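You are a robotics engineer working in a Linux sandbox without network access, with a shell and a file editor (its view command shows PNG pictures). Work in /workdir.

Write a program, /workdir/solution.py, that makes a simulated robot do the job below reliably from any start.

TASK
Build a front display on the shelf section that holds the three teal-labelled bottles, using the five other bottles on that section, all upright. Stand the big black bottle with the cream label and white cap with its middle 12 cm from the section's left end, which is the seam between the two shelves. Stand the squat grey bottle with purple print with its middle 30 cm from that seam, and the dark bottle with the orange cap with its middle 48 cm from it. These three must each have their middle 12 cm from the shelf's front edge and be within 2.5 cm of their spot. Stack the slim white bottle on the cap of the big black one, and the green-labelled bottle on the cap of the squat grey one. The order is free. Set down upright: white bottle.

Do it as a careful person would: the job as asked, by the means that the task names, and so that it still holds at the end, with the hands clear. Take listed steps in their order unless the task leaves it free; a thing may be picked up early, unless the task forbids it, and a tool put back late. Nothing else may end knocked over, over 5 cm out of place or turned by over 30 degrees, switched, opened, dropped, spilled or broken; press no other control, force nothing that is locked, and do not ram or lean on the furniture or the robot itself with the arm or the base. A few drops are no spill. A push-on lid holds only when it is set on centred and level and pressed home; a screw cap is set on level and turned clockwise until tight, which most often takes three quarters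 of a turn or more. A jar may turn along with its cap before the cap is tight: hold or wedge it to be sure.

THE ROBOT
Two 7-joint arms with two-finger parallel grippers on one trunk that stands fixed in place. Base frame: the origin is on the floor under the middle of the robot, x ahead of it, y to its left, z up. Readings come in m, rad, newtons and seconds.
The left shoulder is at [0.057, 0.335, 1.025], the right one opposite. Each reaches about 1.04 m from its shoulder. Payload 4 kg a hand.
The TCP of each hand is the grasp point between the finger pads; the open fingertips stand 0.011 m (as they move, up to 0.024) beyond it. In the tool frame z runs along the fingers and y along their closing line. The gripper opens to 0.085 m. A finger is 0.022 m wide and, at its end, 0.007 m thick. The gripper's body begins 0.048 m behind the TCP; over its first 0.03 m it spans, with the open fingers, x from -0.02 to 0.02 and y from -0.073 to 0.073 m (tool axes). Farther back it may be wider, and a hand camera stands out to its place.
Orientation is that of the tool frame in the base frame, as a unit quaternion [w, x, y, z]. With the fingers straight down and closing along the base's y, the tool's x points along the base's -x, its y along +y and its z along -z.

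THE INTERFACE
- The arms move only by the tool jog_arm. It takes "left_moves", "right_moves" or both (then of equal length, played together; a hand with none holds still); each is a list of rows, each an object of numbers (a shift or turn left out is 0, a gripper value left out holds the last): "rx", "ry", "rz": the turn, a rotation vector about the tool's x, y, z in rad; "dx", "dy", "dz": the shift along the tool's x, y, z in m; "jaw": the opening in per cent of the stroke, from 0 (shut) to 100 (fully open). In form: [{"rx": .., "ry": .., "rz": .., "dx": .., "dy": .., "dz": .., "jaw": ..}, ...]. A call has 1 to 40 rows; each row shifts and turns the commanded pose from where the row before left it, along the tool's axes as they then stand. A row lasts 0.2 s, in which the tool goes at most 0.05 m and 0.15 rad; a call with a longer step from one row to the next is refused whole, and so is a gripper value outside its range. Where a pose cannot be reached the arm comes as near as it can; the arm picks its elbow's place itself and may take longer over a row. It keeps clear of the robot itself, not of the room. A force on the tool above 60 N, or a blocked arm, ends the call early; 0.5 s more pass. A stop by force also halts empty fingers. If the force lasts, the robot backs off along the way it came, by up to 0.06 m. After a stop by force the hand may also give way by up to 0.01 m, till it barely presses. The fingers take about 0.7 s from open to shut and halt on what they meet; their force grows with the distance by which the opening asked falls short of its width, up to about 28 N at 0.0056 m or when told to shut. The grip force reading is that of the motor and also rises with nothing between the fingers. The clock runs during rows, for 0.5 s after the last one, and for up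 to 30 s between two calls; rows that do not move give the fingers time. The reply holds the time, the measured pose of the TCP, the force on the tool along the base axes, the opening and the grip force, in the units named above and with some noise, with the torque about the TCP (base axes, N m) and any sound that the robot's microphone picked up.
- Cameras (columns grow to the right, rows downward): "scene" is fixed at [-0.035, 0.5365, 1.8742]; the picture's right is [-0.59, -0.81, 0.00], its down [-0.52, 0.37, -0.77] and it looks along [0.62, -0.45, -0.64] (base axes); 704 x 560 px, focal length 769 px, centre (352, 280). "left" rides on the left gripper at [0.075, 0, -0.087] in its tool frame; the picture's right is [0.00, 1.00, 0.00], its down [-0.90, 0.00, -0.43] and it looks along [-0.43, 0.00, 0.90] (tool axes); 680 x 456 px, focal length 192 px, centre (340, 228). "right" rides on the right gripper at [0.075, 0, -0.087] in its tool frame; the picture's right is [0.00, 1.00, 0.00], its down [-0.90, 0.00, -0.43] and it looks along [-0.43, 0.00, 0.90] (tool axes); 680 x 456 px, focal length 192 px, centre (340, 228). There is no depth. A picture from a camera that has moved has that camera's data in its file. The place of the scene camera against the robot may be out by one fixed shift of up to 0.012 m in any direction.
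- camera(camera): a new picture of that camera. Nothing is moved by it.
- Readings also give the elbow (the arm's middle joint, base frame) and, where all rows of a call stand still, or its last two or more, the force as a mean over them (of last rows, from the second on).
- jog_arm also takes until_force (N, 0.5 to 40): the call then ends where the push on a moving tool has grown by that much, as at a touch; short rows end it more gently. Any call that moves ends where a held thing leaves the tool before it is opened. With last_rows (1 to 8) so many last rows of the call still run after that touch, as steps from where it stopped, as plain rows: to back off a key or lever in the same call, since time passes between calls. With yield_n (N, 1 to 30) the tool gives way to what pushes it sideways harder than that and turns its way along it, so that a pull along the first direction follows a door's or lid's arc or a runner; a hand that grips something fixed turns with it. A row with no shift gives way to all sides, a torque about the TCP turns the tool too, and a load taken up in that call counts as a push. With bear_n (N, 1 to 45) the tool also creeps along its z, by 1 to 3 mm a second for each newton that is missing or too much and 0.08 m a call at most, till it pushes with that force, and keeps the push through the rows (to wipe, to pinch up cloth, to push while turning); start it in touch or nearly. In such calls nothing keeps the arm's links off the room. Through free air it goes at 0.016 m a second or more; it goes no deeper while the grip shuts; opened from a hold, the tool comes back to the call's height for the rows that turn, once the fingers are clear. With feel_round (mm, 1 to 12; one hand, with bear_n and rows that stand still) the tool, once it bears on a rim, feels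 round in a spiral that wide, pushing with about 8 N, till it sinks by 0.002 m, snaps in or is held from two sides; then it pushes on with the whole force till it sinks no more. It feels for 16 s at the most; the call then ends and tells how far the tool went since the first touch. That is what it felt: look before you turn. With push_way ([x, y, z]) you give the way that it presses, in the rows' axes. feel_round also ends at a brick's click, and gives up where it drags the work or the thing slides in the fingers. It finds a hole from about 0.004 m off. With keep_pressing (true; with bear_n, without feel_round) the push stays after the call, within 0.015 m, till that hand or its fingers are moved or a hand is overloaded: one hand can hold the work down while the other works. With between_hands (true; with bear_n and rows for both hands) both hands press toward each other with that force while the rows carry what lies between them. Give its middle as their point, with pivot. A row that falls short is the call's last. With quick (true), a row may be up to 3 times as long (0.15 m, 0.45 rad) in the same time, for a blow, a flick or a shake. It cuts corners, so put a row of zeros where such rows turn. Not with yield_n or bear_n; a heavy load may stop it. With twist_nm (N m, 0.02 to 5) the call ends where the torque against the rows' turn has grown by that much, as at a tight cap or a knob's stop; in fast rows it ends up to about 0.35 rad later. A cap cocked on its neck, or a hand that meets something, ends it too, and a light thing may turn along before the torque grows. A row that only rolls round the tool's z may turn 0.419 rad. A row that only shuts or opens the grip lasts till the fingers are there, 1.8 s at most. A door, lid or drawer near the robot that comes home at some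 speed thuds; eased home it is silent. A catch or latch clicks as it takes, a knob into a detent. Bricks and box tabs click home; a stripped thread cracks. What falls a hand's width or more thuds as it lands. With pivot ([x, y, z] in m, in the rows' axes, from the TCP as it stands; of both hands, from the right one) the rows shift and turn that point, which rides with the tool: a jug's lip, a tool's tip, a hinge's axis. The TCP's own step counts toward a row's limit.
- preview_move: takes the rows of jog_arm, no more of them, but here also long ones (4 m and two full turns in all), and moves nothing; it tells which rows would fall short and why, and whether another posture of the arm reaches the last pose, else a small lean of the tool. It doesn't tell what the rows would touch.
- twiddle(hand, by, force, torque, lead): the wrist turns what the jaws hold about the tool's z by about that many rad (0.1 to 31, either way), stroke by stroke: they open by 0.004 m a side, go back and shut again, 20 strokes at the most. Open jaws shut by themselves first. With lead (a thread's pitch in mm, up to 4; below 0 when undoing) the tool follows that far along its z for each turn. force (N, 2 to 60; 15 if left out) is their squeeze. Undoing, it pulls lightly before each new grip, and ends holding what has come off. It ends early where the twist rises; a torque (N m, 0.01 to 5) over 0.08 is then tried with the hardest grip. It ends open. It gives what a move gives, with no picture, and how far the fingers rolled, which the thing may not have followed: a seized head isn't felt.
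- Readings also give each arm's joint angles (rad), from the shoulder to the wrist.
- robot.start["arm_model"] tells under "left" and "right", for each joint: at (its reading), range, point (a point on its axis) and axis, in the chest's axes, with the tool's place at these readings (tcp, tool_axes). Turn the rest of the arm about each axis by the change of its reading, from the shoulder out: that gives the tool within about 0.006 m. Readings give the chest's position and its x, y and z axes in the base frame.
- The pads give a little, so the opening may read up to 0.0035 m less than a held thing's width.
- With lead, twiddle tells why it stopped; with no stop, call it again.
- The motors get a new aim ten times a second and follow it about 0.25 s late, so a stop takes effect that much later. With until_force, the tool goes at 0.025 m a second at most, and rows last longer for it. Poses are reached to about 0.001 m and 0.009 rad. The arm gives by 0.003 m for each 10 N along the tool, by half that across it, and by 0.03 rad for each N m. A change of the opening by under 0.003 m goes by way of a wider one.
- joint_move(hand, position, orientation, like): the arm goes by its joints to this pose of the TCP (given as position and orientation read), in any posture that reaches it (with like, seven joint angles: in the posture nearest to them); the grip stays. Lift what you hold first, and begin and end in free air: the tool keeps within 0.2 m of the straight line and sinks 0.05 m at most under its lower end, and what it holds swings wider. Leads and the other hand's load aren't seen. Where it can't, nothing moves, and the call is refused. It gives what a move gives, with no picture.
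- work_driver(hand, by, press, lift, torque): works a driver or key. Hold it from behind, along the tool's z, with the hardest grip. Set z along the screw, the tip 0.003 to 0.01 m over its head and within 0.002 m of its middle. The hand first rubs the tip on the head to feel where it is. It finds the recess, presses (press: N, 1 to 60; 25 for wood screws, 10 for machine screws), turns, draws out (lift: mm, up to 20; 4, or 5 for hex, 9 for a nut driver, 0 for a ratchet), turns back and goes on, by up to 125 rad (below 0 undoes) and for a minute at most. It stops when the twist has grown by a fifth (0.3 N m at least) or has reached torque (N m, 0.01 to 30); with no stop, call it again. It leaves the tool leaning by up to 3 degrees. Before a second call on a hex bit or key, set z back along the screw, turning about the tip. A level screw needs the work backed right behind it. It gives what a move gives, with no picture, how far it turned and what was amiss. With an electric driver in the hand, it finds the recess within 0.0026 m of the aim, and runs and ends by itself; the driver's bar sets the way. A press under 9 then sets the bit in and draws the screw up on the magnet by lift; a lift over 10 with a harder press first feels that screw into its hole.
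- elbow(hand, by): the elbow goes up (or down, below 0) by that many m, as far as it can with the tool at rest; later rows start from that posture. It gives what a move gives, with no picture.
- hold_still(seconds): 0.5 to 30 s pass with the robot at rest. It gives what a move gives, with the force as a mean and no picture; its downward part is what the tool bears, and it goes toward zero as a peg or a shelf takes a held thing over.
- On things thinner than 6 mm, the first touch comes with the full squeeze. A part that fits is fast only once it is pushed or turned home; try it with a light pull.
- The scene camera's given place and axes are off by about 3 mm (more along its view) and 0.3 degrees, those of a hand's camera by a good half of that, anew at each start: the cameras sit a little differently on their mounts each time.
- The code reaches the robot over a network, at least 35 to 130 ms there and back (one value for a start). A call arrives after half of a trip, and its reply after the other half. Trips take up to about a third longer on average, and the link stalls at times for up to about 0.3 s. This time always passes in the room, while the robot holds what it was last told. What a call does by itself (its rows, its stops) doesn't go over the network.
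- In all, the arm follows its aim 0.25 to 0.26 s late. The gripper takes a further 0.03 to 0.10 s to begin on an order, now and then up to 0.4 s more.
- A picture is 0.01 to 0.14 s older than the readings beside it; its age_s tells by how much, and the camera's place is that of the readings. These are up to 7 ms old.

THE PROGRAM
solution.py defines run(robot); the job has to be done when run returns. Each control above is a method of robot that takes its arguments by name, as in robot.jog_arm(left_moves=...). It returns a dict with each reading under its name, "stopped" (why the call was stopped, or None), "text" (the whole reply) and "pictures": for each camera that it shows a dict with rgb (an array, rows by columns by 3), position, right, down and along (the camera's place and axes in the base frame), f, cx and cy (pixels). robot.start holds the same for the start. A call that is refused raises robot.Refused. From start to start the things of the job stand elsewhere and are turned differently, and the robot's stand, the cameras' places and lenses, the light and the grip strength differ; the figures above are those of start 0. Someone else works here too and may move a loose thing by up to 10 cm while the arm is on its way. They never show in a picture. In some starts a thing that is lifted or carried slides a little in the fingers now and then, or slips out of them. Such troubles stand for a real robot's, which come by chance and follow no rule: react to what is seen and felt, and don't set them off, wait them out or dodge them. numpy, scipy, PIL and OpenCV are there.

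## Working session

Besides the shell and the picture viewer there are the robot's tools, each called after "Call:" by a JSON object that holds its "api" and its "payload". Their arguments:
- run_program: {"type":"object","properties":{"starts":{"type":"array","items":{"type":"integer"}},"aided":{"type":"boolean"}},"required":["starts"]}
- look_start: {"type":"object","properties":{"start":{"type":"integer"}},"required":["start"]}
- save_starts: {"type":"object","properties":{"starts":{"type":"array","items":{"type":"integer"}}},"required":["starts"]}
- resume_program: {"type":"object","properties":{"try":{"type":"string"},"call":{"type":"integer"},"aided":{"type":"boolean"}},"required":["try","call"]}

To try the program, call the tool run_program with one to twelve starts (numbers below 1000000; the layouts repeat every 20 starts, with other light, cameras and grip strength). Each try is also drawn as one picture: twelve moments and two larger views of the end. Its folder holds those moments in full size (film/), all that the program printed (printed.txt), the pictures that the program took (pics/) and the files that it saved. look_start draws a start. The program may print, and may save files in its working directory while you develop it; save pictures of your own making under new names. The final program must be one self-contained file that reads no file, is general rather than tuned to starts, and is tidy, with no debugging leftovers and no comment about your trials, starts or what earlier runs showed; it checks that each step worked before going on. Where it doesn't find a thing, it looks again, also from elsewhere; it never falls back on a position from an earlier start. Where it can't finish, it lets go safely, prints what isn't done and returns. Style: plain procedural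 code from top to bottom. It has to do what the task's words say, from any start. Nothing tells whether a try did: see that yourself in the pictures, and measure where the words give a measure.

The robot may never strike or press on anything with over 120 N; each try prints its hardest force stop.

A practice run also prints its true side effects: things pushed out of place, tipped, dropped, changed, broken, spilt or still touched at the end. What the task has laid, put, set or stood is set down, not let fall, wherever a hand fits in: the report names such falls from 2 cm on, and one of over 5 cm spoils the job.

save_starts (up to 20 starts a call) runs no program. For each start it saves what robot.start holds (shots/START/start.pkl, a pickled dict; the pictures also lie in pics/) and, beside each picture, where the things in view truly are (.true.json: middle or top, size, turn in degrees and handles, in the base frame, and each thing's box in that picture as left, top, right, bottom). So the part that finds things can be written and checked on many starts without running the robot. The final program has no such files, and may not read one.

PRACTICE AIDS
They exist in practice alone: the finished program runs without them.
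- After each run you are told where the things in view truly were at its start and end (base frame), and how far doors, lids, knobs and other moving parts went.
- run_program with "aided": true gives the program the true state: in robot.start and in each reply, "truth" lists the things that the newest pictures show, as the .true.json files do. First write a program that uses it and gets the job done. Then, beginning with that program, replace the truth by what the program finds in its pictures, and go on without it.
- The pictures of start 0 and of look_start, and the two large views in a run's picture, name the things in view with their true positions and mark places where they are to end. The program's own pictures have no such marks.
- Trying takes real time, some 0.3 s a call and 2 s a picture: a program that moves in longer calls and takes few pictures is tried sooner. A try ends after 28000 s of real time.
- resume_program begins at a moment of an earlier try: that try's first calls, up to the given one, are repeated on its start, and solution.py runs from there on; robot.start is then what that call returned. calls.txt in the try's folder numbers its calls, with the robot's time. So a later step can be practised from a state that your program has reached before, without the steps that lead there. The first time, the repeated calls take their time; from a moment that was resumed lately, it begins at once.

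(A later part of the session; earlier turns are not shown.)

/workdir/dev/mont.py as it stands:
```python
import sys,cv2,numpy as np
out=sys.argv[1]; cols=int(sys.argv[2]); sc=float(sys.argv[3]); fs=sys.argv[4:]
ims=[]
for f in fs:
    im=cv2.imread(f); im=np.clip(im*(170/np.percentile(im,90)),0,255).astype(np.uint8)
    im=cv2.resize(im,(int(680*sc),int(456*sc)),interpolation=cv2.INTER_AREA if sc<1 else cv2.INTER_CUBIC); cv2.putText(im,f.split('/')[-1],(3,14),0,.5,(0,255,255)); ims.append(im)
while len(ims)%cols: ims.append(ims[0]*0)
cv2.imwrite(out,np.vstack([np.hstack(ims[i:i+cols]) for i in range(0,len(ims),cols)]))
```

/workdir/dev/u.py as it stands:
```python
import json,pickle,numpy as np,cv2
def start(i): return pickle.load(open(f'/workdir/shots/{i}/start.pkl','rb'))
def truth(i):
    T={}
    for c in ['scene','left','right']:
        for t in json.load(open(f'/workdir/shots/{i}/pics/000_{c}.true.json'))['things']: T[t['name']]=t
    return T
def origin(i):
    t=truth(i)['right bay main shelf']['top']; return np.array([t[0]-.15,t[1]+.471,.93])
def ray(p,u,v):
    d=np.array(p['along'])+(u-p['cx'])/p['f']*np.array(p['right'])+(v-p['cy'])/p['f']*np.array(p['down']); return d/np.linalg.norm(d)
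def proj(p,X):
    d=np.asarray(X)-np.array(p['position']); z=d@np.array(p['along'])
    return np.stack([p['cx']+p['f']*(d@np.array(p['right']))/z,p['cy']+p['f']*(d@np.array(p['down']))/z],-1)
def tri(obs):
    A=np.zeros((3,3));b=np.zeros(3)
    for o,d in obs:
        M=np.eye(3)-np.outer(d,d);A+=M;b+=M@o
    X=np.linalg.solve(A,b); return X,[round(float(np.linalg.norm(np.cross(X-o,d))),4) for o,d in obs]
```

Call:
{"api": "run_program", "payload": {"starts": [0,2,9], "aided": true}}

```text
start 0: the program ran to its end; ended at 92 s after 58 calls; force stops 0; side effects: calcium shelf is still touched; picture: runs/004_start0/film.png
truly, at the start (base frame, m): collagen bottle middle [0.823, 0.307, 0.987], turned -98.0 degrees; right bay main shelf top [0.71, -0.121, 0.93], turned -90.0 degrees; zinc bottle middle [0.82, -0.29, 0.972], turned -100.0 degrees; lutein bottle middle [0.77, 0.21, 0.979], turned -90.0 degrees; calcium bottle middle [0.815, 0.138, 0.976], turned 49.0 degrees; spirulina bottle middle [0.79, 0.02, 0.974], turned -90.0 degrees; price card middle [0.602, -0.105, 0.93], turned -92.0 degrees; price card middle [0.593, 0.08, 0.93], turned -89.0 degrees; price card middle [0.597, 0.542, 0.93], turned -92.0 degrees; price card middle [0.595, -0.31, 0.93], turned -88.0 degrees
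truly, at the end (base frame, m): collagen bottle middle [0.681, 0.23, 0.987], turned -98.0 degrees; zinc bottle middle [0.82, -0.29, 0.972], turned -100.0 degrees; lutein bottle middle [0.68, -0.129, 0.979], turned -70.0 degrees; calcium bottle middle [0.813, 0.14, 1.091], turned 49.0 degrees; spirulina bottle middle [0.79, 0.02, 0.974], turned -90.0 degrees; bottle cap middle [0.815, 0.139, 1.131], turned 49.0 degrees; bottle cap middle [0.79, 0.02, 1.013], turned -90.0 degrees; bottle cap middle [0.681, 0.23, 1.036], turned -98.0 degrees; bottle cap middle [0.827, -0.066, 1.017], turned -95.0 degrees; bottle cap middle [0.771, -0.08, 1.017], turned -115.0 degrees; fish oil bottle middle [0.827, -0.066, 0.975], turned -95.0 degrees; fish oil bottle middle [0.771, -0.08, 0.975], turned -115.0 degrees; bottle cap middle [0.814, -0.125, 1.017], turned -90.0 degrees; price card middle [0.593, 0.08, 0.93], turned -89.0 degrees; fish oil bottle middle [0.814, -0.125, 0.975], turned -90.0 degrees; bottle cap middle [0.68, -0.129, 1.024], turned -70.0 degrees
arry   l err [-1.7 -1.3 -0. ] F [0.0, 0.4, -0.7] w 0.0445 27.3 q [ 0.7  0.8  0.5  1.4 -2.6 -0.3  2. ] el [0.29 0.14 1.32] ('W', array([ 1.,  0., -1.]), 0) 
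  91.8 carry   l err [ -3.5   1.9 -23.1] F [-0.4, -0.4, -2.5] w 0.0445 27.6 q [ 0.6  0.7  0.3  1.2 -2.6 -0.6  2.2] el [0.28 0.19 1.36] ('W', array([ 1.,  0., -2.]), 3) ['the left wrist leant on something, up to 38 N', 'stops so far: 1', 'stopped in row 8 (left hand): the arm was blocked; the commanded pose is now the measured one']
short
end

start 2: the program crashed; ended at 9 s after 3 calls; force stops 0; side effects: none; picture: runs/004_start2/film.png
truly, at the start (base frame, m): collagen bottle middle [0.673, 0.457, 0.987], turned -98.0 degrees; right bay main shelf top [0.56, 0.03, 0.93], turned -90.0 degrees; zinc bottle middle [0.67, -0.14, 0.972], turned -100.0 degrees; lutein bottle middle [0.617, 0.318, 0.979], turned 114.0 degrees; calcium bottle middle [0.655, 0.234, 0.976], turned -92.0 degrees; spirulina bottle middle [0.64, 0.17, 0.974], turned -90.0 degrees; price card middle [0.446, 0.692, 0.93], turned -92.0 degrees; price card middle [0.445, -0.16, 0.93], turned -88.0 degrees; bottle cap middle [0.573, 0.728, 1.032], turned -95.0 degrees; price card middle [0.435, 0.438, 0.93], turned -82.0 degrees; bottle cap middle [0.67, -0.14, 1.009], turned -100.0 degrees; iron bottle middle [0.573, 0.728, 0.985], turned -95.0 degrees; bottle cap middle [0.625, 0.668, 1.032], turned -90.0 degrees
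truly, at the end (base frame, m): collagen bottle middle [0.673, 0.457, 0.987], turned -98.0 degrees; right bay main shelf top [0.56, 0.03, 0.93], turned -90.0 degrees; zinc bottle middle [0.67, -0.14, 0.972], turned -100.0 degrees; lutein bottle middle [0.617, 0.318, 0.979], turned 114.0 degrees; calcium bottle middle [0.655, 0.234, 0.976], turned -92.0 degrees; spirulina bottle middle [0.64, 0.17, 0.974], turned -90.0 degrees; price card middle [0.446, 0.692, 0.93], turned -92.0 degrees; bottle cap middle [0.573, 0.728, 1.032], turned -95.0 degrees; price card middle [0.435, 0.438, 0.93], turned -82.0 degrees; iron bottle middle [0.573, 0.728, 0.985], turned -95.0 degrees; price card middle [0.445, -0.16, 0.93], turned -88.0 degrees; bottle cap middle [0.625, 0.668, 1.032], turned -90.0 degrees
   3.0 back    r err [-0.6  0.2  2. ] F [0.0, 0.0, 0.5] w 0.0852 0.1 q [ 0.4 -0.3  0.8  1.8  0.2  1.6 -2.8] el [-0.05 -0.39  1.43]  
   7.4 roll    r err [-0.3  0.8 -0.3] F [0.5, 0.0, 0.3] w 0.0852 0.1 q [-2.8 -0.9 -0.7  1.7 -0.6  2.  -3.1] el [ 0.36 -0.23  1.3 ]  
   8.5 home    r err [-73.5 -63.6 -69.5] F [-0.3, -0.7, 0.5] w 0.0852 0.0 q [-2.8 -0.8 -0.7  1.7 -0.6  2.  -3.1] el [ 0.36 -0.23  1.31]  
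Traceback (most recent call last):
  File "solution.py", line 81, in run
    go(h,*home[h],'home',.048); look(h,'home')
    ~~^^^^^^^^^^^^^^^^^^^^^^^^
  File "solution.py", line 58, in go
    return jog(h,rr,tag,**kw)
  File "solution.py", line 53, in jog
    if np.linalg.norm(p-cmd[h][0])>.015 or 'blocked' in r['text']: raise RuntimeError('short')
                                                                   ^^^^^^^^^^^^^^^^^^^^^^^^^^^
RuntimeError: short

start 9: the program crashed; ended at 19 s after 7 calls; force stops 0; side effects: none; picture: runs/004_start9/film.png
truly, at the start (base frame, m): collagen bottle middle [0.873, 0.257, 0.987], turned -98.0 degrees; right bay main shelf top [0.76, -0.171, 0.93], turned -90.0 degrees; zinc bottle middle [0.87, -0.34, 0.972], turned -100.0 degrees; lutein bottle middle [0.812, 0.166, 0.979], turned -111.0 degrees; calcium bottle middle [0.861, 0.038, 0.976], turned -26.0 degrees; spirulina bottle middle [0.84, -0.03, 0.974], turned -90.0 degrees; price card middle [0.635, 0.238, 0.93], turned -82.0 degrees; price card middle [0.652, -0.155, 0.93], turned -92.0 degrees; price card middle [0.643, 0.03, 0.93], turned -89.0 degrees
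truly, at the end (base frame, m): collagen bottle middle [0.873, 0.257, 0.987], turned -98.0 degrees; right bay main shelf top [0.76, -0.171, 0.93], turned -90.0 degrees; zinc bottle middle [0.87, -0.34, 0.972], turned -100.0 degrees; lutein bottle middle [0.812, 0.166, 0.979], turned -111.0 degrees; calcium bottle middle [0.861, 0.038, 0.976], turned -26.0 degrees; spirulina bottle middle [0.84, -0.03, 0.974], turned -90.0 degrees; price card middle [0.645, -0.36, 0.93], turned -88.0 degrees
   2.0 back    r err [0.1 0.  0.8] F [-0.5, 0.0, 0.3] w 0.0852 0.1 q [ 0.6 -0.1 -0.1  1.4 -0.   1.8  2.4] el [ 0.03 -0.36  1.44]  ['head pan, tilt: [-0.241, 0.7]']
   5.6 roll    r err [-0.3  0.   0.2] F [-0.4, -0.3, 0.5] w 0.0852 0.1 q [-0.3 -0.1 -0.8  1.4 -0.1  1.9 -0.6] el [-0.   -0.32  1.44]  ['head pan, tilt: [-0.241, 0.7]']
  10.6 home    r err [ 0.6  0.1 -0.1] F [0.4, 0.7, 0.4] w 0.0852 0.1 q [ 0.5 -0.8  1.   2.1 -0.4  1.   1.2] el [-0.21 -0.48  1.31]  ['head pan, tilt: [-0.241, 0.7]']
  12.6 back    l err [ 0.1  0.8 -0.4] F [0.3, -0.1, 0.0] w 0.085 0.1 q [ 0.5 -0.1 -0.2  1.4 -0.   1.8  2.4] el [0.03 0.35 1.44]  ['head pan, tilt: [-0.241, 0.7]']
  18.1 roll    l err [-1.4 -0.5 -2.3] F [-0.6, 0.4, 0.4] w 0.085 0.0 q [ 2.7 -0.6  0.9  1.4  0.5  2.1  3.1] el [0.27 0.42 1.38]  ['head pan, tilt: [-0.241, 0.7]']
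  19.2 home    l err [ -82.1 -357.2   15.5] F [0.1, -1.1, 0.8] w 0.085 0.0 q [ 2.7 -0.6  0.9  1.4  0.5  2.1  3.1] el [0.26 0.41 1.38]  ['head pan, tilt: [-0.241, 0.7]']
Traceback (most recent call last):
  File "solution.py", line 81, in run
    go(h,*home[h],'home',.048); look(h,'home')
    ~~^^^^^^^^^^^^^^^^^^^^^^^^
  File "solution.py", line 58, in go
    return jog(h,rr,tag,**kw)
  File "solution.py", line 53, in jog
    if np.linalg.norm(p-cmd[h][0])>.015 or 'blocked' in r['text']: raise RuntimeError('short')
                                                                   ^^^^^^^^^^^^^^^^^^^^^^^^^^^
RuntimeError: short
```

```bash
cd /workdir; sed -e 's/array//g; s/np.float64//g; s/  */ /g' runs/004_start0/printed.txt | cut -c1-250 | sed -n 7,36p; grep -E "RESULT|moved|short" runs/004*/printed.txt | cut -c1-200
```

```text
PLAN L (0.0455, 'left', 25, (0.023, -20), (0.025, 0))
 24.7 stage l err [-0.7 0.8 -0.4] F [-0.8, -0.1, -0.4] w 0.0792 0.1 q [-0.2 -0. -0.1 2.3 -1.9 0.5 2.2] el [0.05 0.33 1.44] ('L', ([ 211., -63., -141.]), 0) 
 27.6 pre l err [ 0.7 -0.5 0.3] F [-0.6, 0.1, 0.6] w 0.0792 0.0 q [ 0.1 0.5 0.1 2. -2.5 0.6 2.7] el [0.26 0.32 1.39] ('L', ([ 59., -21., -28.]), 0) 
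 29.9 in l err [ 0.3 -0.3 -0.8] F [0.5, 0.1, 0.0] w 0.0792 0.2 q [ 0.2 0.7 0.2 1.8 -2.5 0.6 2.6] el [0.32 0.3 1.36] ('L', ([-0., 0., 3.]), 0) 
 31.7 shut l err [ 0.1 -0.2 -0.7] F [-0.2, 0.5, -0.3] w 0.0505 27.6 q [ 0.2 0.7 0.2 1.8 -2.5 0.6 2.6] el [0.32 0.3 1.36] ('L', ([-0., 0., 3.]), 0) 
 33.1 carry l err [ 0. -0.1 0.6] F [0.1, -0.8, 0.8] w 0.0505 27.8 q [ 0.1 0.6 0.1 1.8 -2.5 0.5 2.6] el [0.3 0.3 1.36] ('L', ([0., 0., 2.]), 0) 
 34.9 carry l err [0.4 0.2 1.6] F [-0.3, 0.5, 0.0] w 0.0505 27.6 q [ 0.1 0.5 0.2 2.1 -2.5 0.7 2.7] el [0.26 0.31 1.4 ] ('L', ([-0., -0., 2.]), 0) 
 39.1 carry l err [-0.5 -0.1 -1. ] F [0.3, -0.4, -1.5] w 0.0505 27.6 q [ 1.4 1. 1. 1.3 -2.7 -0.3 1.7] el [ 0.14 -0.02 1.24] ('L', ([-1., 0., 2.]), 0) 
 40.5 carry l err [-0.3 0.3 -0.7] F [-0.4, 0.4, -0.4] w 0.0505 28.3 q [ 1.4 1. 0.9 1.4 -2.6 -0.4 1.6] el [ 0.13 -0.02 1.25] ('L', ([ 0., -0., 2.]), 0) 
 43.7 down l err [0.5 0.4 9.7] F [0.0, 0.6, 0.8] w 0.0505 27.1 q [ 1.4 1. 0.9 1.4 -2.6 -0.3 1.6] el [ 0.13 -0.03 1.23] ('L', ([-0., -0., 2.]), 0) ["stopped in row 12 (left hand): the force on the tool changed by as much as was asked; the commanded po
 44.9 rest l err [0. 0. 0.] F [-0.3, 0.3, -0.6] w 0.0505 27.8 q [ 1.4 1. 0.9 1.4 -2.6 -0.3 1.6] el [ 0.13 -0.03 1.23] ('L', ([-0., -0., 2.]), 0) 
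 46.5 open l err [0. 0. 0.] F [-0.1, -0.2, -0.5] w 0.0794 0.1 q [ 1.4 1. 0.9 1.4 -2.6 -0.3 1.6] el [ 0.13 -0.03 1.23] ('L', ([-0., 1., 2.]), 0) 
 48.6 out l err [-1.5 0. 1.1] F [-0.1, 0.2, 0.3] w 0.0794 0.0 q [ 1.6 0.9 1. 1.5 -2.6 -0.4 1.6] el [ 0.07 -0.01 1.27] ('L', ([ 64., 1., -28.]), 0) 
 50.9 stage l err [-0.5 1.1 0.5] F [0.3, 0.6, 0.2] w 0.0794 0.0 q [ 1.7 0.7 1. 1.5 -2.5 -0.6 1.7] el [0.03 0.05 1.34] ('L', ([ 127., 0., -142.]), 0) 
RESULT L [ 0.12 -0.479 0.049] 0 
PLAN C (0.0475, 'left', 25, (0.025, 0), (0.025, 0))
 54.9 stage l err [ 0.7 0.9 -1.9] F [0.2, -0.5, 0.0] w 0.085 0.1 q [ 1.7 0.4 2. 2.3 -2.1 0.5 1.9] el [0.05 0.17 1.41] ('C', ([ 262., -1., -131.]), 0) 
 58.0 pre l err [-0.1 -0.8 -2.2] F [0.3, 0.2, -0.4] w 0.085 0.1 q [ 0.8 0.8 1.2 1.9 -2.4 0.7 1.9] el [0.29 0.11 1.3 ] ('C', ([ 64., 1., -25.]), 0) 
 60.2 in l err [-0.1 -0.4 -1.5] F [0.3, 0.3, -0.3] w 0.085 0.0 q [ 0.7 1. 1.1 1.7 -2.4 0.7 1.8] el [0.34 0.11 1.26] ('C', ([0., 0., 3.]), 0) 
 61.9 shut l err [-0.3 -0.3 -1.2] F [-0.1, -0.1, 0.4] w 0.0614 27.4 q [ 0.7 1. 1.1 1.7 -2.4 0.7 1.8] el [0.34 0.11 1.26] ('C', ([0., 0., 3.]), 0) 
 63.4 carry l err [ 0. 1. -0.4] F [0.6, -0.9, -1.8] w 0.0614 27.8 q [ 0.7 0.9 1.1 1.7 -2.3 0.7 1.7] el [0.33 0.12 1.27] ('C', ([0., 0., 2.]), 0) 
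 65.6 carry l err [ 0.4 0. -1.8] F [0.4, 0.1, -0.6] w 0.0614 27.8 q [ 0.9 0.8 1.3 2.2 -2.5 0.8 2. ] el [0.26 0.09 1.31] ('C', ([1., 0., 3.]), 0) 
 67.4 carry l err [ 0.4 -0.5 0.1] F [1.4, 0.0, -2.0] w 0.0614 27.4 q [ 1.1 0.8 1.3 2.1 -2.5 0.7 1.9] el [0.21 0.06 1.3 ] ('C', ([ 1., -1., 3.]), 0) 
 68.8 carry l err [ 1.8 0. -1.6] F [1.1, -0.3, -0.4] w 0.0614 27.6 q [ 1.1 0.8 1.3 2.1 -2.6 0.7 1.9] el [0.21 0.05 1.31] ('C', ([0., 0., 3.]), 0) 
 71.8 down l err [1.3 0. 9. ] F [-0.8, -1.4, -0.5] w 0.0614 27.3 q [ 1.1 0.9 1.3 2.2 -2.6 0.7 1.9] el [0.22 0.03 1.29] ('C', ([-0., 0., 3.]), 0) ["stopped in row 12 (left hand): the force on the tool changed by as much as was asked; the commanded pos
 72.9 rest l err [0.1 0. 0. ] F [-1.0, 0.4, -0.1] w 0.0614 27.5 q [ 1.1 0.9 1.3 2.2 -2.6 0.7 1.9] el [0.22 0.03 1.29] ('C', ([-0., 0., 3.]), 0) 
 74.5 open l err [ 0. -0.1 0. ] F [-0.1, -0.1, -1.3] w 0.0852 0.1 q [ 1.1 0.9 1.3 2.2 -2.6 0.7 1.9] el [0.22 0.03 1.29] ('C', ([-0., 0., 3.]), 0) 
 76.7 out l err [-0.3 -0.1 -0.9] F [0.6, -1.7, 0.1] w 0.0852 0.0 q [ 1.3 0.8 1.4 2.3 -2.6 0.7 2. ] el [0.15 0.05 1.32] ('C', ([ 64., 0., -26.]), 0) 
 79.0 stage l err [ 0.4 0.4 -1.5] F [0.4, -0.2, 0.4] w 0.0852 0.1 q [ 1.9 0.4 1.9 2.3 -2.3 0.3 2. ] el [0.01 0.16 1.41] ('C', ([ 126., -1., -132.]), 0) 
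RESULT C [ 0.121 -0.12 0.057] 0 
runs/004_start0/printed.txt:RESULT L [ 0.12  -0.479  0.049] 0 
runs/004_start0/printed.txt:RESULT C [ 0.121 -0.12   0.057] 0 
runs/004_start0/printed.txt:short
runs/004_start2/printed.txt:    if np.linalg.norm(p-cmd[h][0])>.015 or 'blocked' in r['text']: raise RuntimeError('short')
runs/004_start2/printed.txt:RuntimeError: short
runs/004_start9/printed.txt:    if np.linalg.norm(p-cmd[h][0])>.015 or 'blocked' in r['text']: raise RuntimeError('short')
runs/004_start9/printed.txt:RuntimeError: short
```

```bash
cd /workdir/dev; cat > kin.py <<'E'
from u import *
from scipy.spatial.transform import Rotation as Rot
np.set_printoptions(precision=2,suppress=True,linewidth=200)
def fk(m,q):
    R=np.eye(3);t=np.zeros(3);P=[];A=[]
    for i in range(7):
        p=R@m['point'][i]+t;a=R@m['axis'][i];P.append(p);A.append(a)
        D=cv2.Rodrigues(a/np.linalg.norm(a)*(q[i]-m['at'][i]))[0];R=D@R;t=D@(t-p)+p
    return np.array(P),np.array(A),R@m['tcp']+t,R@np.array(m['tool_axes']).T
def follow(m,q,p1,R1,n=40,W=np.ones(7)):
    q=np.array(q,float);_,_,p0,R0=fk(m,q);rv=Rot.from_matrix(R0.T@R1).as_rotvec()
    for s in np.linspace(0,1,n+1)[1:]:
        pt=p0+s*(p1-p0);Rt=R0@Rot.from_rotvec(rv*s).as_matrix()
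        for _ in range(3):
            P,A,p,R=fk(m,q);J=np.vstack([np.cross(A,p-P).T,A.T]);e=np.r_[pt-p,Rot.from_matrix(Rt@R.T).as_rotvec()]
            q+=W*(J.T@np.linalg.solve((J*W)@J.T+1e-5*np.eye(6),e))
    return q
if __name__=='__main__':
    for i in range(20): s=start(i);print(i,np.array(s['left_joint angles']),np.array(s['right_joint angles']))
    M=start(0)['arm_model']
    L=pickle.load(open('../runs/004_start0/log.pkl','rb'))
    seqs=[('left',[l['read']['left_joint angles'] for l in L[1:]]),
    ('left',[[-0.52, 0.11, 0.37, 1.189, -0.042, 1.852, -2.264],[-1.222, 0.136, -0.483, 1.171, 0.066, 1.847, 0.761],[-1.435, -0.152, 0.014, 2.155, -1.15, 1.621, 2.053],[-1.471, -0.941, -1.07, 2.292, -1.96, 0.768, 1.346],[-1.752, -0.911, -1.346, 2.096, -1.871, 0.773, 1.23],[-1.92, -0.859, -1.351, 1.733, -1.34, 1.002, 0.75],[-1.834, -1.487, -1.396, 2.389, -2.728, 1.119, 1.414]]),
    ('right',[[0.733, 0.047, -0.126, 1.253, 0.002, 1.843, -0.862],[0.63, -0.702, -0.035, 2.396, 0.864, 0.368, -0.956],[-1.21, -0.456, -1.321, 2.288, 0.298, -0.258, -0.733],[-1.855, -0.384, -1.963, 2.103, 0.4, -0.166, -0.768],[-2.569, -0.246, -2.773, 1.742, 0.227, 0.412, -0.422],[-1.927, -0.941, -1.943, 2.386, -0.014, -0.99, -0.862]])]
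    for h,Q in seqs:
        for a,b in zip(Q,Q[1:]):
            P,_,p,R=fk(M[h],b);q=follow(M[h],a,p,R);print(h,np.array(b),'pred',q,'elbow',P[3],'d',P[3]-fk(M[h],q)[0][3])
E
python3 kin.py
```

```text
0 [-0.52  0.11  0.37  1.19 -0.04  1.85 -2.26] [ 0.58  0.22 -0.13  1.05  0.03  1.87  2.45]
1 [-0.65  0.11  0.28  1.18 -0.03  1.85 -2.22] [ 0.61  0.15 -0.01  1.13  0.    1.86  2.52]
2 [-0.88  0.11  0.21  1.18 -0.02  1.85 -2.06] [ 0.23  0.38  0.95  1.25 -0.31  1.66 -2.49]
3 [-0.51  0.13  0.57  1.1  -0.07  1.93 -2.09] [ 0.74  0.36 -0.03  0.74  0.01  2.04  2.39]
4 [-0.25  0.12  0.68  1.2  -0.08  1.85 -2.25] [ 0.56  0.08 -0.01  1.21  0.    1.84  2.58]
5 [-0.64  0.11  0.28  1.19 -0.03  1.85 -2.24] [ 0.56  0.19 -0.11  1.09  0.02  1.86  2.48]
6 [ 0.52  0.05 -0.02  1.25  0.    1.84  2.61] [ 0.57  0.14 -0.04  1.15  0.01  1.85  2.53]
7 [-0.49  0.13  0.33  1.09 -0.04  1.93 -2.34] [ 0.55  0.13 -0.06  1.16  0.01  1.85  2.54]
8 [ 0.7  -0.12  0.56  1.39  0.07  1.85  3.02] [ 0.76  0.33  0.01  0.89 -0.    1.92  2.39]
9 [ 0.48  0.1  -0.11  1.19  0.01  1.85  2.56] [ 0.52  0.08 -0.04  1.22  0.    1.84  2.58]
10 [ 0.44  0.06 -0.1   1.24  0.01  1.84  2.6 ] [ 0.57  0.1  -0.01  1.19  0.    1.85  2.57]
11 [ 1.76 -0.19  1.04  1.37  0.17  1.86  2.46] [ 0.58  0.21 -0.11  1.05  0.02  1.87  2.46]
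12 [-0.47  0.11  0.54  1.19 -0.06  1.85 -2.15] [ 0.23 -0.01 -0.    1.6   0.    1.55  2.91]
13 [-0.67  0.14  0.12  1.05 -0.02  1.96 -2.36] [ 0.52  0.08 -0.04  1.22  0.    1.85  2.58]
14 [-0.37  0.11  0.54  1.19 -0.06  1.85 -2.25] [ 0.54  0.15 -0.09  1.13  0.01  1.86  2.51]
15 [-0.23  0.12  0.79  1.2  -0.09  1.85 -2.15] [ 0.53  0.12 -0.08  1.17  0.01  1.85  2.54]
16 [-0.49  0.11  0.32  1.18 -0.04  1.85 -2.34] [ 0.54  0.12 -0.06  1.17  0.01  1.85  2.54]
17 [-0.17  0.12  0.72  1.2  -0.08  1.85 -2.28] [0.51 0.02 0.   1.28 0.   1.84 2.63]
18 [-0.6   0.11  0.19  1.18 -0.02  1.85 -2.36] [ 0.6   0.16 -0.03  1.13  0.01  1.86  2.52]
19 [-0.28  0.11  0.55  1.19 -0.06  1.85 -2.33] [ 0.52  0.11 -0.07  1.18  0.01  1.85  2.55]
left [-0.25 -0.02 -0.08  2.25 -1.9   0.49  2.17] pred [-0.26 -0.02 -0.1   2.25 -1.89  0.49  2.17] elbow [0.05 0.33 0.42] d [-0.  0. -0.]
left [ 0.07  0.5   0.08  2.01 -2.5   0.59  2.71] pred [-0.    0.5  -0.01  2.01 -2.54  0.56  2.77] elbow [0.26 0.32 0.37] d [-0.   -0.01  0.  ]
left [ 0.16  0.66  0.15  1.84 -2.52  0.58  2.64] pred [ 0.11  0.66  0.08  1.83 -2.55  0.55  2.71] elbow [0.32 0.29 0.33] d [-0.   -0.01 -0.  ]
left [ 0.16  0.66  0.15  1.84 -2.52  0.58  2.64] pred [ 0.16  0.66  0.16  1.84 -2.52  0.58  2.64] elbow [0.32 0.29 0.33] d [0. 0. 0.]
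left [ 1.39  1.    0.93  1.36 -2.6  -0.36  1.64] pred [ 1.51  1.23  1.4   1.36 -3.85 -0.4   2.6 ] elbow [ 0.13 -0.02  0.22] d [0.04 0.05 0.09]
left [ 1.56  0.95  1.    1.5  -2.56 -0.37  1.56] pred [ 1.56  0.95  1.01  1.5  -2.59 -0.37  1.58] elbow [ 0.07 -0.01  0.24] d [0. 0. 0.]
left [ 1.7   0.71  1.    1.48 -2.54 -0.61  1.7 ] pred [ 1.7   0.71  1.    1.48 -2.54 -0.61  1.7 ] elbow [0.03 0.05 0.32] d [-0. -0. -0.]
left [ 1.73  0.37  2.04  2.33 -2.05  0.5   1.93] pred [ 1.73  0.37  2.04  2.33 -2.06  0.5   1.94] elbow [0.05 0.17 0.39] d [ 0. -0. -0.]
left [ 0.8   0.85  1.2   1.93 -2.39  0.73  1.86] pred [ 0.8   0.86  1.22  1.93 -2.39  0.74  1.84] elbow [0.29 0.11 0.27] d [-0.  0.  0.]
left [ 0.69  0.98  1.13  1.73 -2.41  0.69  1.77] pred [ 0.68  0.97  1.12  1.73 -2.41  0.68  1.78] elbow [0.34 0.11 0.23] d [ 0. -0. -0.]
left [ 0.69  0.97  1.13  1.73 -2.41  0.69  1.77] pred [ 0.69  0.97  1.13  1.73 -2.41  0.69  1.77] elbow [0.34 0.11 0.23] d [-0.  0.  0.]
left [ 1.12  0.83  1.31  2.15 -2.55  0.68  1.93] pred [ 1.12  0.84  1.32  2.15 -2.54  0.68  1.92] elbow [0.21 0.05 0.28] d [-0.  0.  0.]
left [ 1.28  0.76  1.43  2.33 -2.56  0.71  2.  ] pred [ 1.28  0.76  1.43  2.32 -2.57  0.7   2.  ] elbow [0.15 0.05 0.3 ] d [ 0. -0. -0.]
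left [ 1.94  0.41  1.94  2.3  -2.31  0.26  2.  ] pred [ 1.94  0.4   1.94  2.3  -2.32  0.25  2.01] elbow [0.01 0.16 0.38] d [-0. -0. -0.]
left [ 1.79  0.38  1.32  1.87 -2.59 -0.5   1.95] pred [ 1.78  0.38  1.32  1.87 -2.57 -0.51  1.93] elbow [0.04 0.17 0.39] d [-0. -0. -0.]
left [ 0.91  0.7   0.7   1.54 -2.63 -0.26  2.  ] pred [ 0.95  0.72  0.77  1.54 -2.8  -0.24  2.15] elbow [0.23 0.12 0.32] d [0.   0.01 0.01]
left [ 0.75  0.82  0.58  1.39 -2.58 -0.24  1.97] pred [ 0.76  0.83  0.61  1.39 -2.66 -0.23  2.03] elbow [0.29 0.12 0.28] d [0. 0. 0.]
left [ 0.75  0.82  0.58  1.4  -2.58 -0.24  1.96] pred [ 0.75  0.82  0.58  1.4  -2.58 -0.24  1.96] elbow [0.29 0.12 0.28] d [0. 0. 0.]
left [-1.22  0.14 -0.48  1.17  0.07  1.85  0.76] pred [-0.72  0.11  0.14  1.19 -0.01  1.85  0.85] elbow [0.07 0.38 0.42] d [-0.02  0.02 -0.  ]
left [-1.44 -0.15  0.01  2.15 -1.15  1.62  2.05] pred [-1.49 -0.15 -0.03  2.15 -1.15  1.63  2.06] elbow [0.05 0.27 0.42] d [-0.  0. -0.]
left [-1.47 -0.94 -1.07  2.29 -1.96  0.77  1.35] pred [-1.44 -0.9  -1.1   2.29 -1.98  0.71  1.39] elbow [ 0.02 -0.01  0.24] d [ 0.01 -0.01 -0.01]
left [-1.75 -0.91 -1.35  2.1  -1.87  0.77  1.23] pred [-1.75 -0.91 -1.35  2.1  -1.87  0.77  1.23] elbow [ 0.11 -0.    0.25] d [-0.  0.  0.]
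left [-1.92 -0.86 -1.35  1.73 -1.34  1.    0.75] pred [-1.92 -0.84 -1.37  1.73 -1.32  0.97  0.74] elbow [0.16 0.02 0.27] d [ 0.   -0.01 -0.01]
left [-1.83 -1.49 -1.4   2.39 -2.73  1.12  1.41] pred [-1.83 -1.42 -1.46  2.39 -2.77  1.09  1.51] elbow [ 0.16 -0.08  0.03] d [ 0.   -0.   -0.03]
right [ 0.63 -0.7  -0.04  2.4   0.86  0.37 -0.96] pred [ 0.57 -0.7  -0.05  2.4   0.76  0.33 -0.85] elbow [-0.16 -0.49  0.32] d [ 0.01 -0.01  0.  ]
right [-1.21 -0.46 -1.32  2.29  0.3  -0.26 -0.73] pred [-1.25 -0.53 -1.28  2.29  0.63 -0.3  -1.09] elbow [-0.02 -0.16  0.38] d [ 0.   -0.03  0.02]
right [-1.85 -0.38 -1.96  2.1   0.4  -0.17 -0.77] pred [-1.85 -0.39 -1.96  2.1   0.42 -0.17 -0.79] elbow [ 0.09 -0.17  0.39] d [ 0. -0.  0.]
right [-2.57 -0.25 -2.77  1.74  0.23  0.41 -0.42] pred [-2.56 -0.25 -2.76  1.74  0.21  0.41 -0.41] elbow [ 0.14 -0.26  0.41] d [ 0. -0.  0.]
right [-1.93 -0.94 -1.94  2.39 -0.01 -0.99 -0.86] pred [-1.94 -0.91 -1.98  2.39 -0.04 -0.99 -0.81] elbow [ 0.17 -0.    0.24] d [-0.    0.01 -0.01]
```

```bash
cd /workdir; P=runs/004_start0/pics; ls $P/*.png | tr '\n' ' ' | sed "s#$P/##g"; F=($(ls $P/*left.png)); python3 dev/mont.py pics/a.png 3 .68 ${F[3]} ${F[4]} ${F[5]} ${F[6]} ${F[7]} ${F[12]} ${F[13]} ${F[17]} ${F[19]}
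```

```text
000_left.png 000_right.png 000_scene.png 005_right.png 011_left.png 014_left.png 017_left.png 019_left.png 021_left.png 028_left.png 034_left.png 037_left.png 039_left.png 042_left.png 044_left.png 046_left.png 053_left.png 059_left.png 061_left.png 064_left.png 066_left.png 069_left.png 071_left.png 
```

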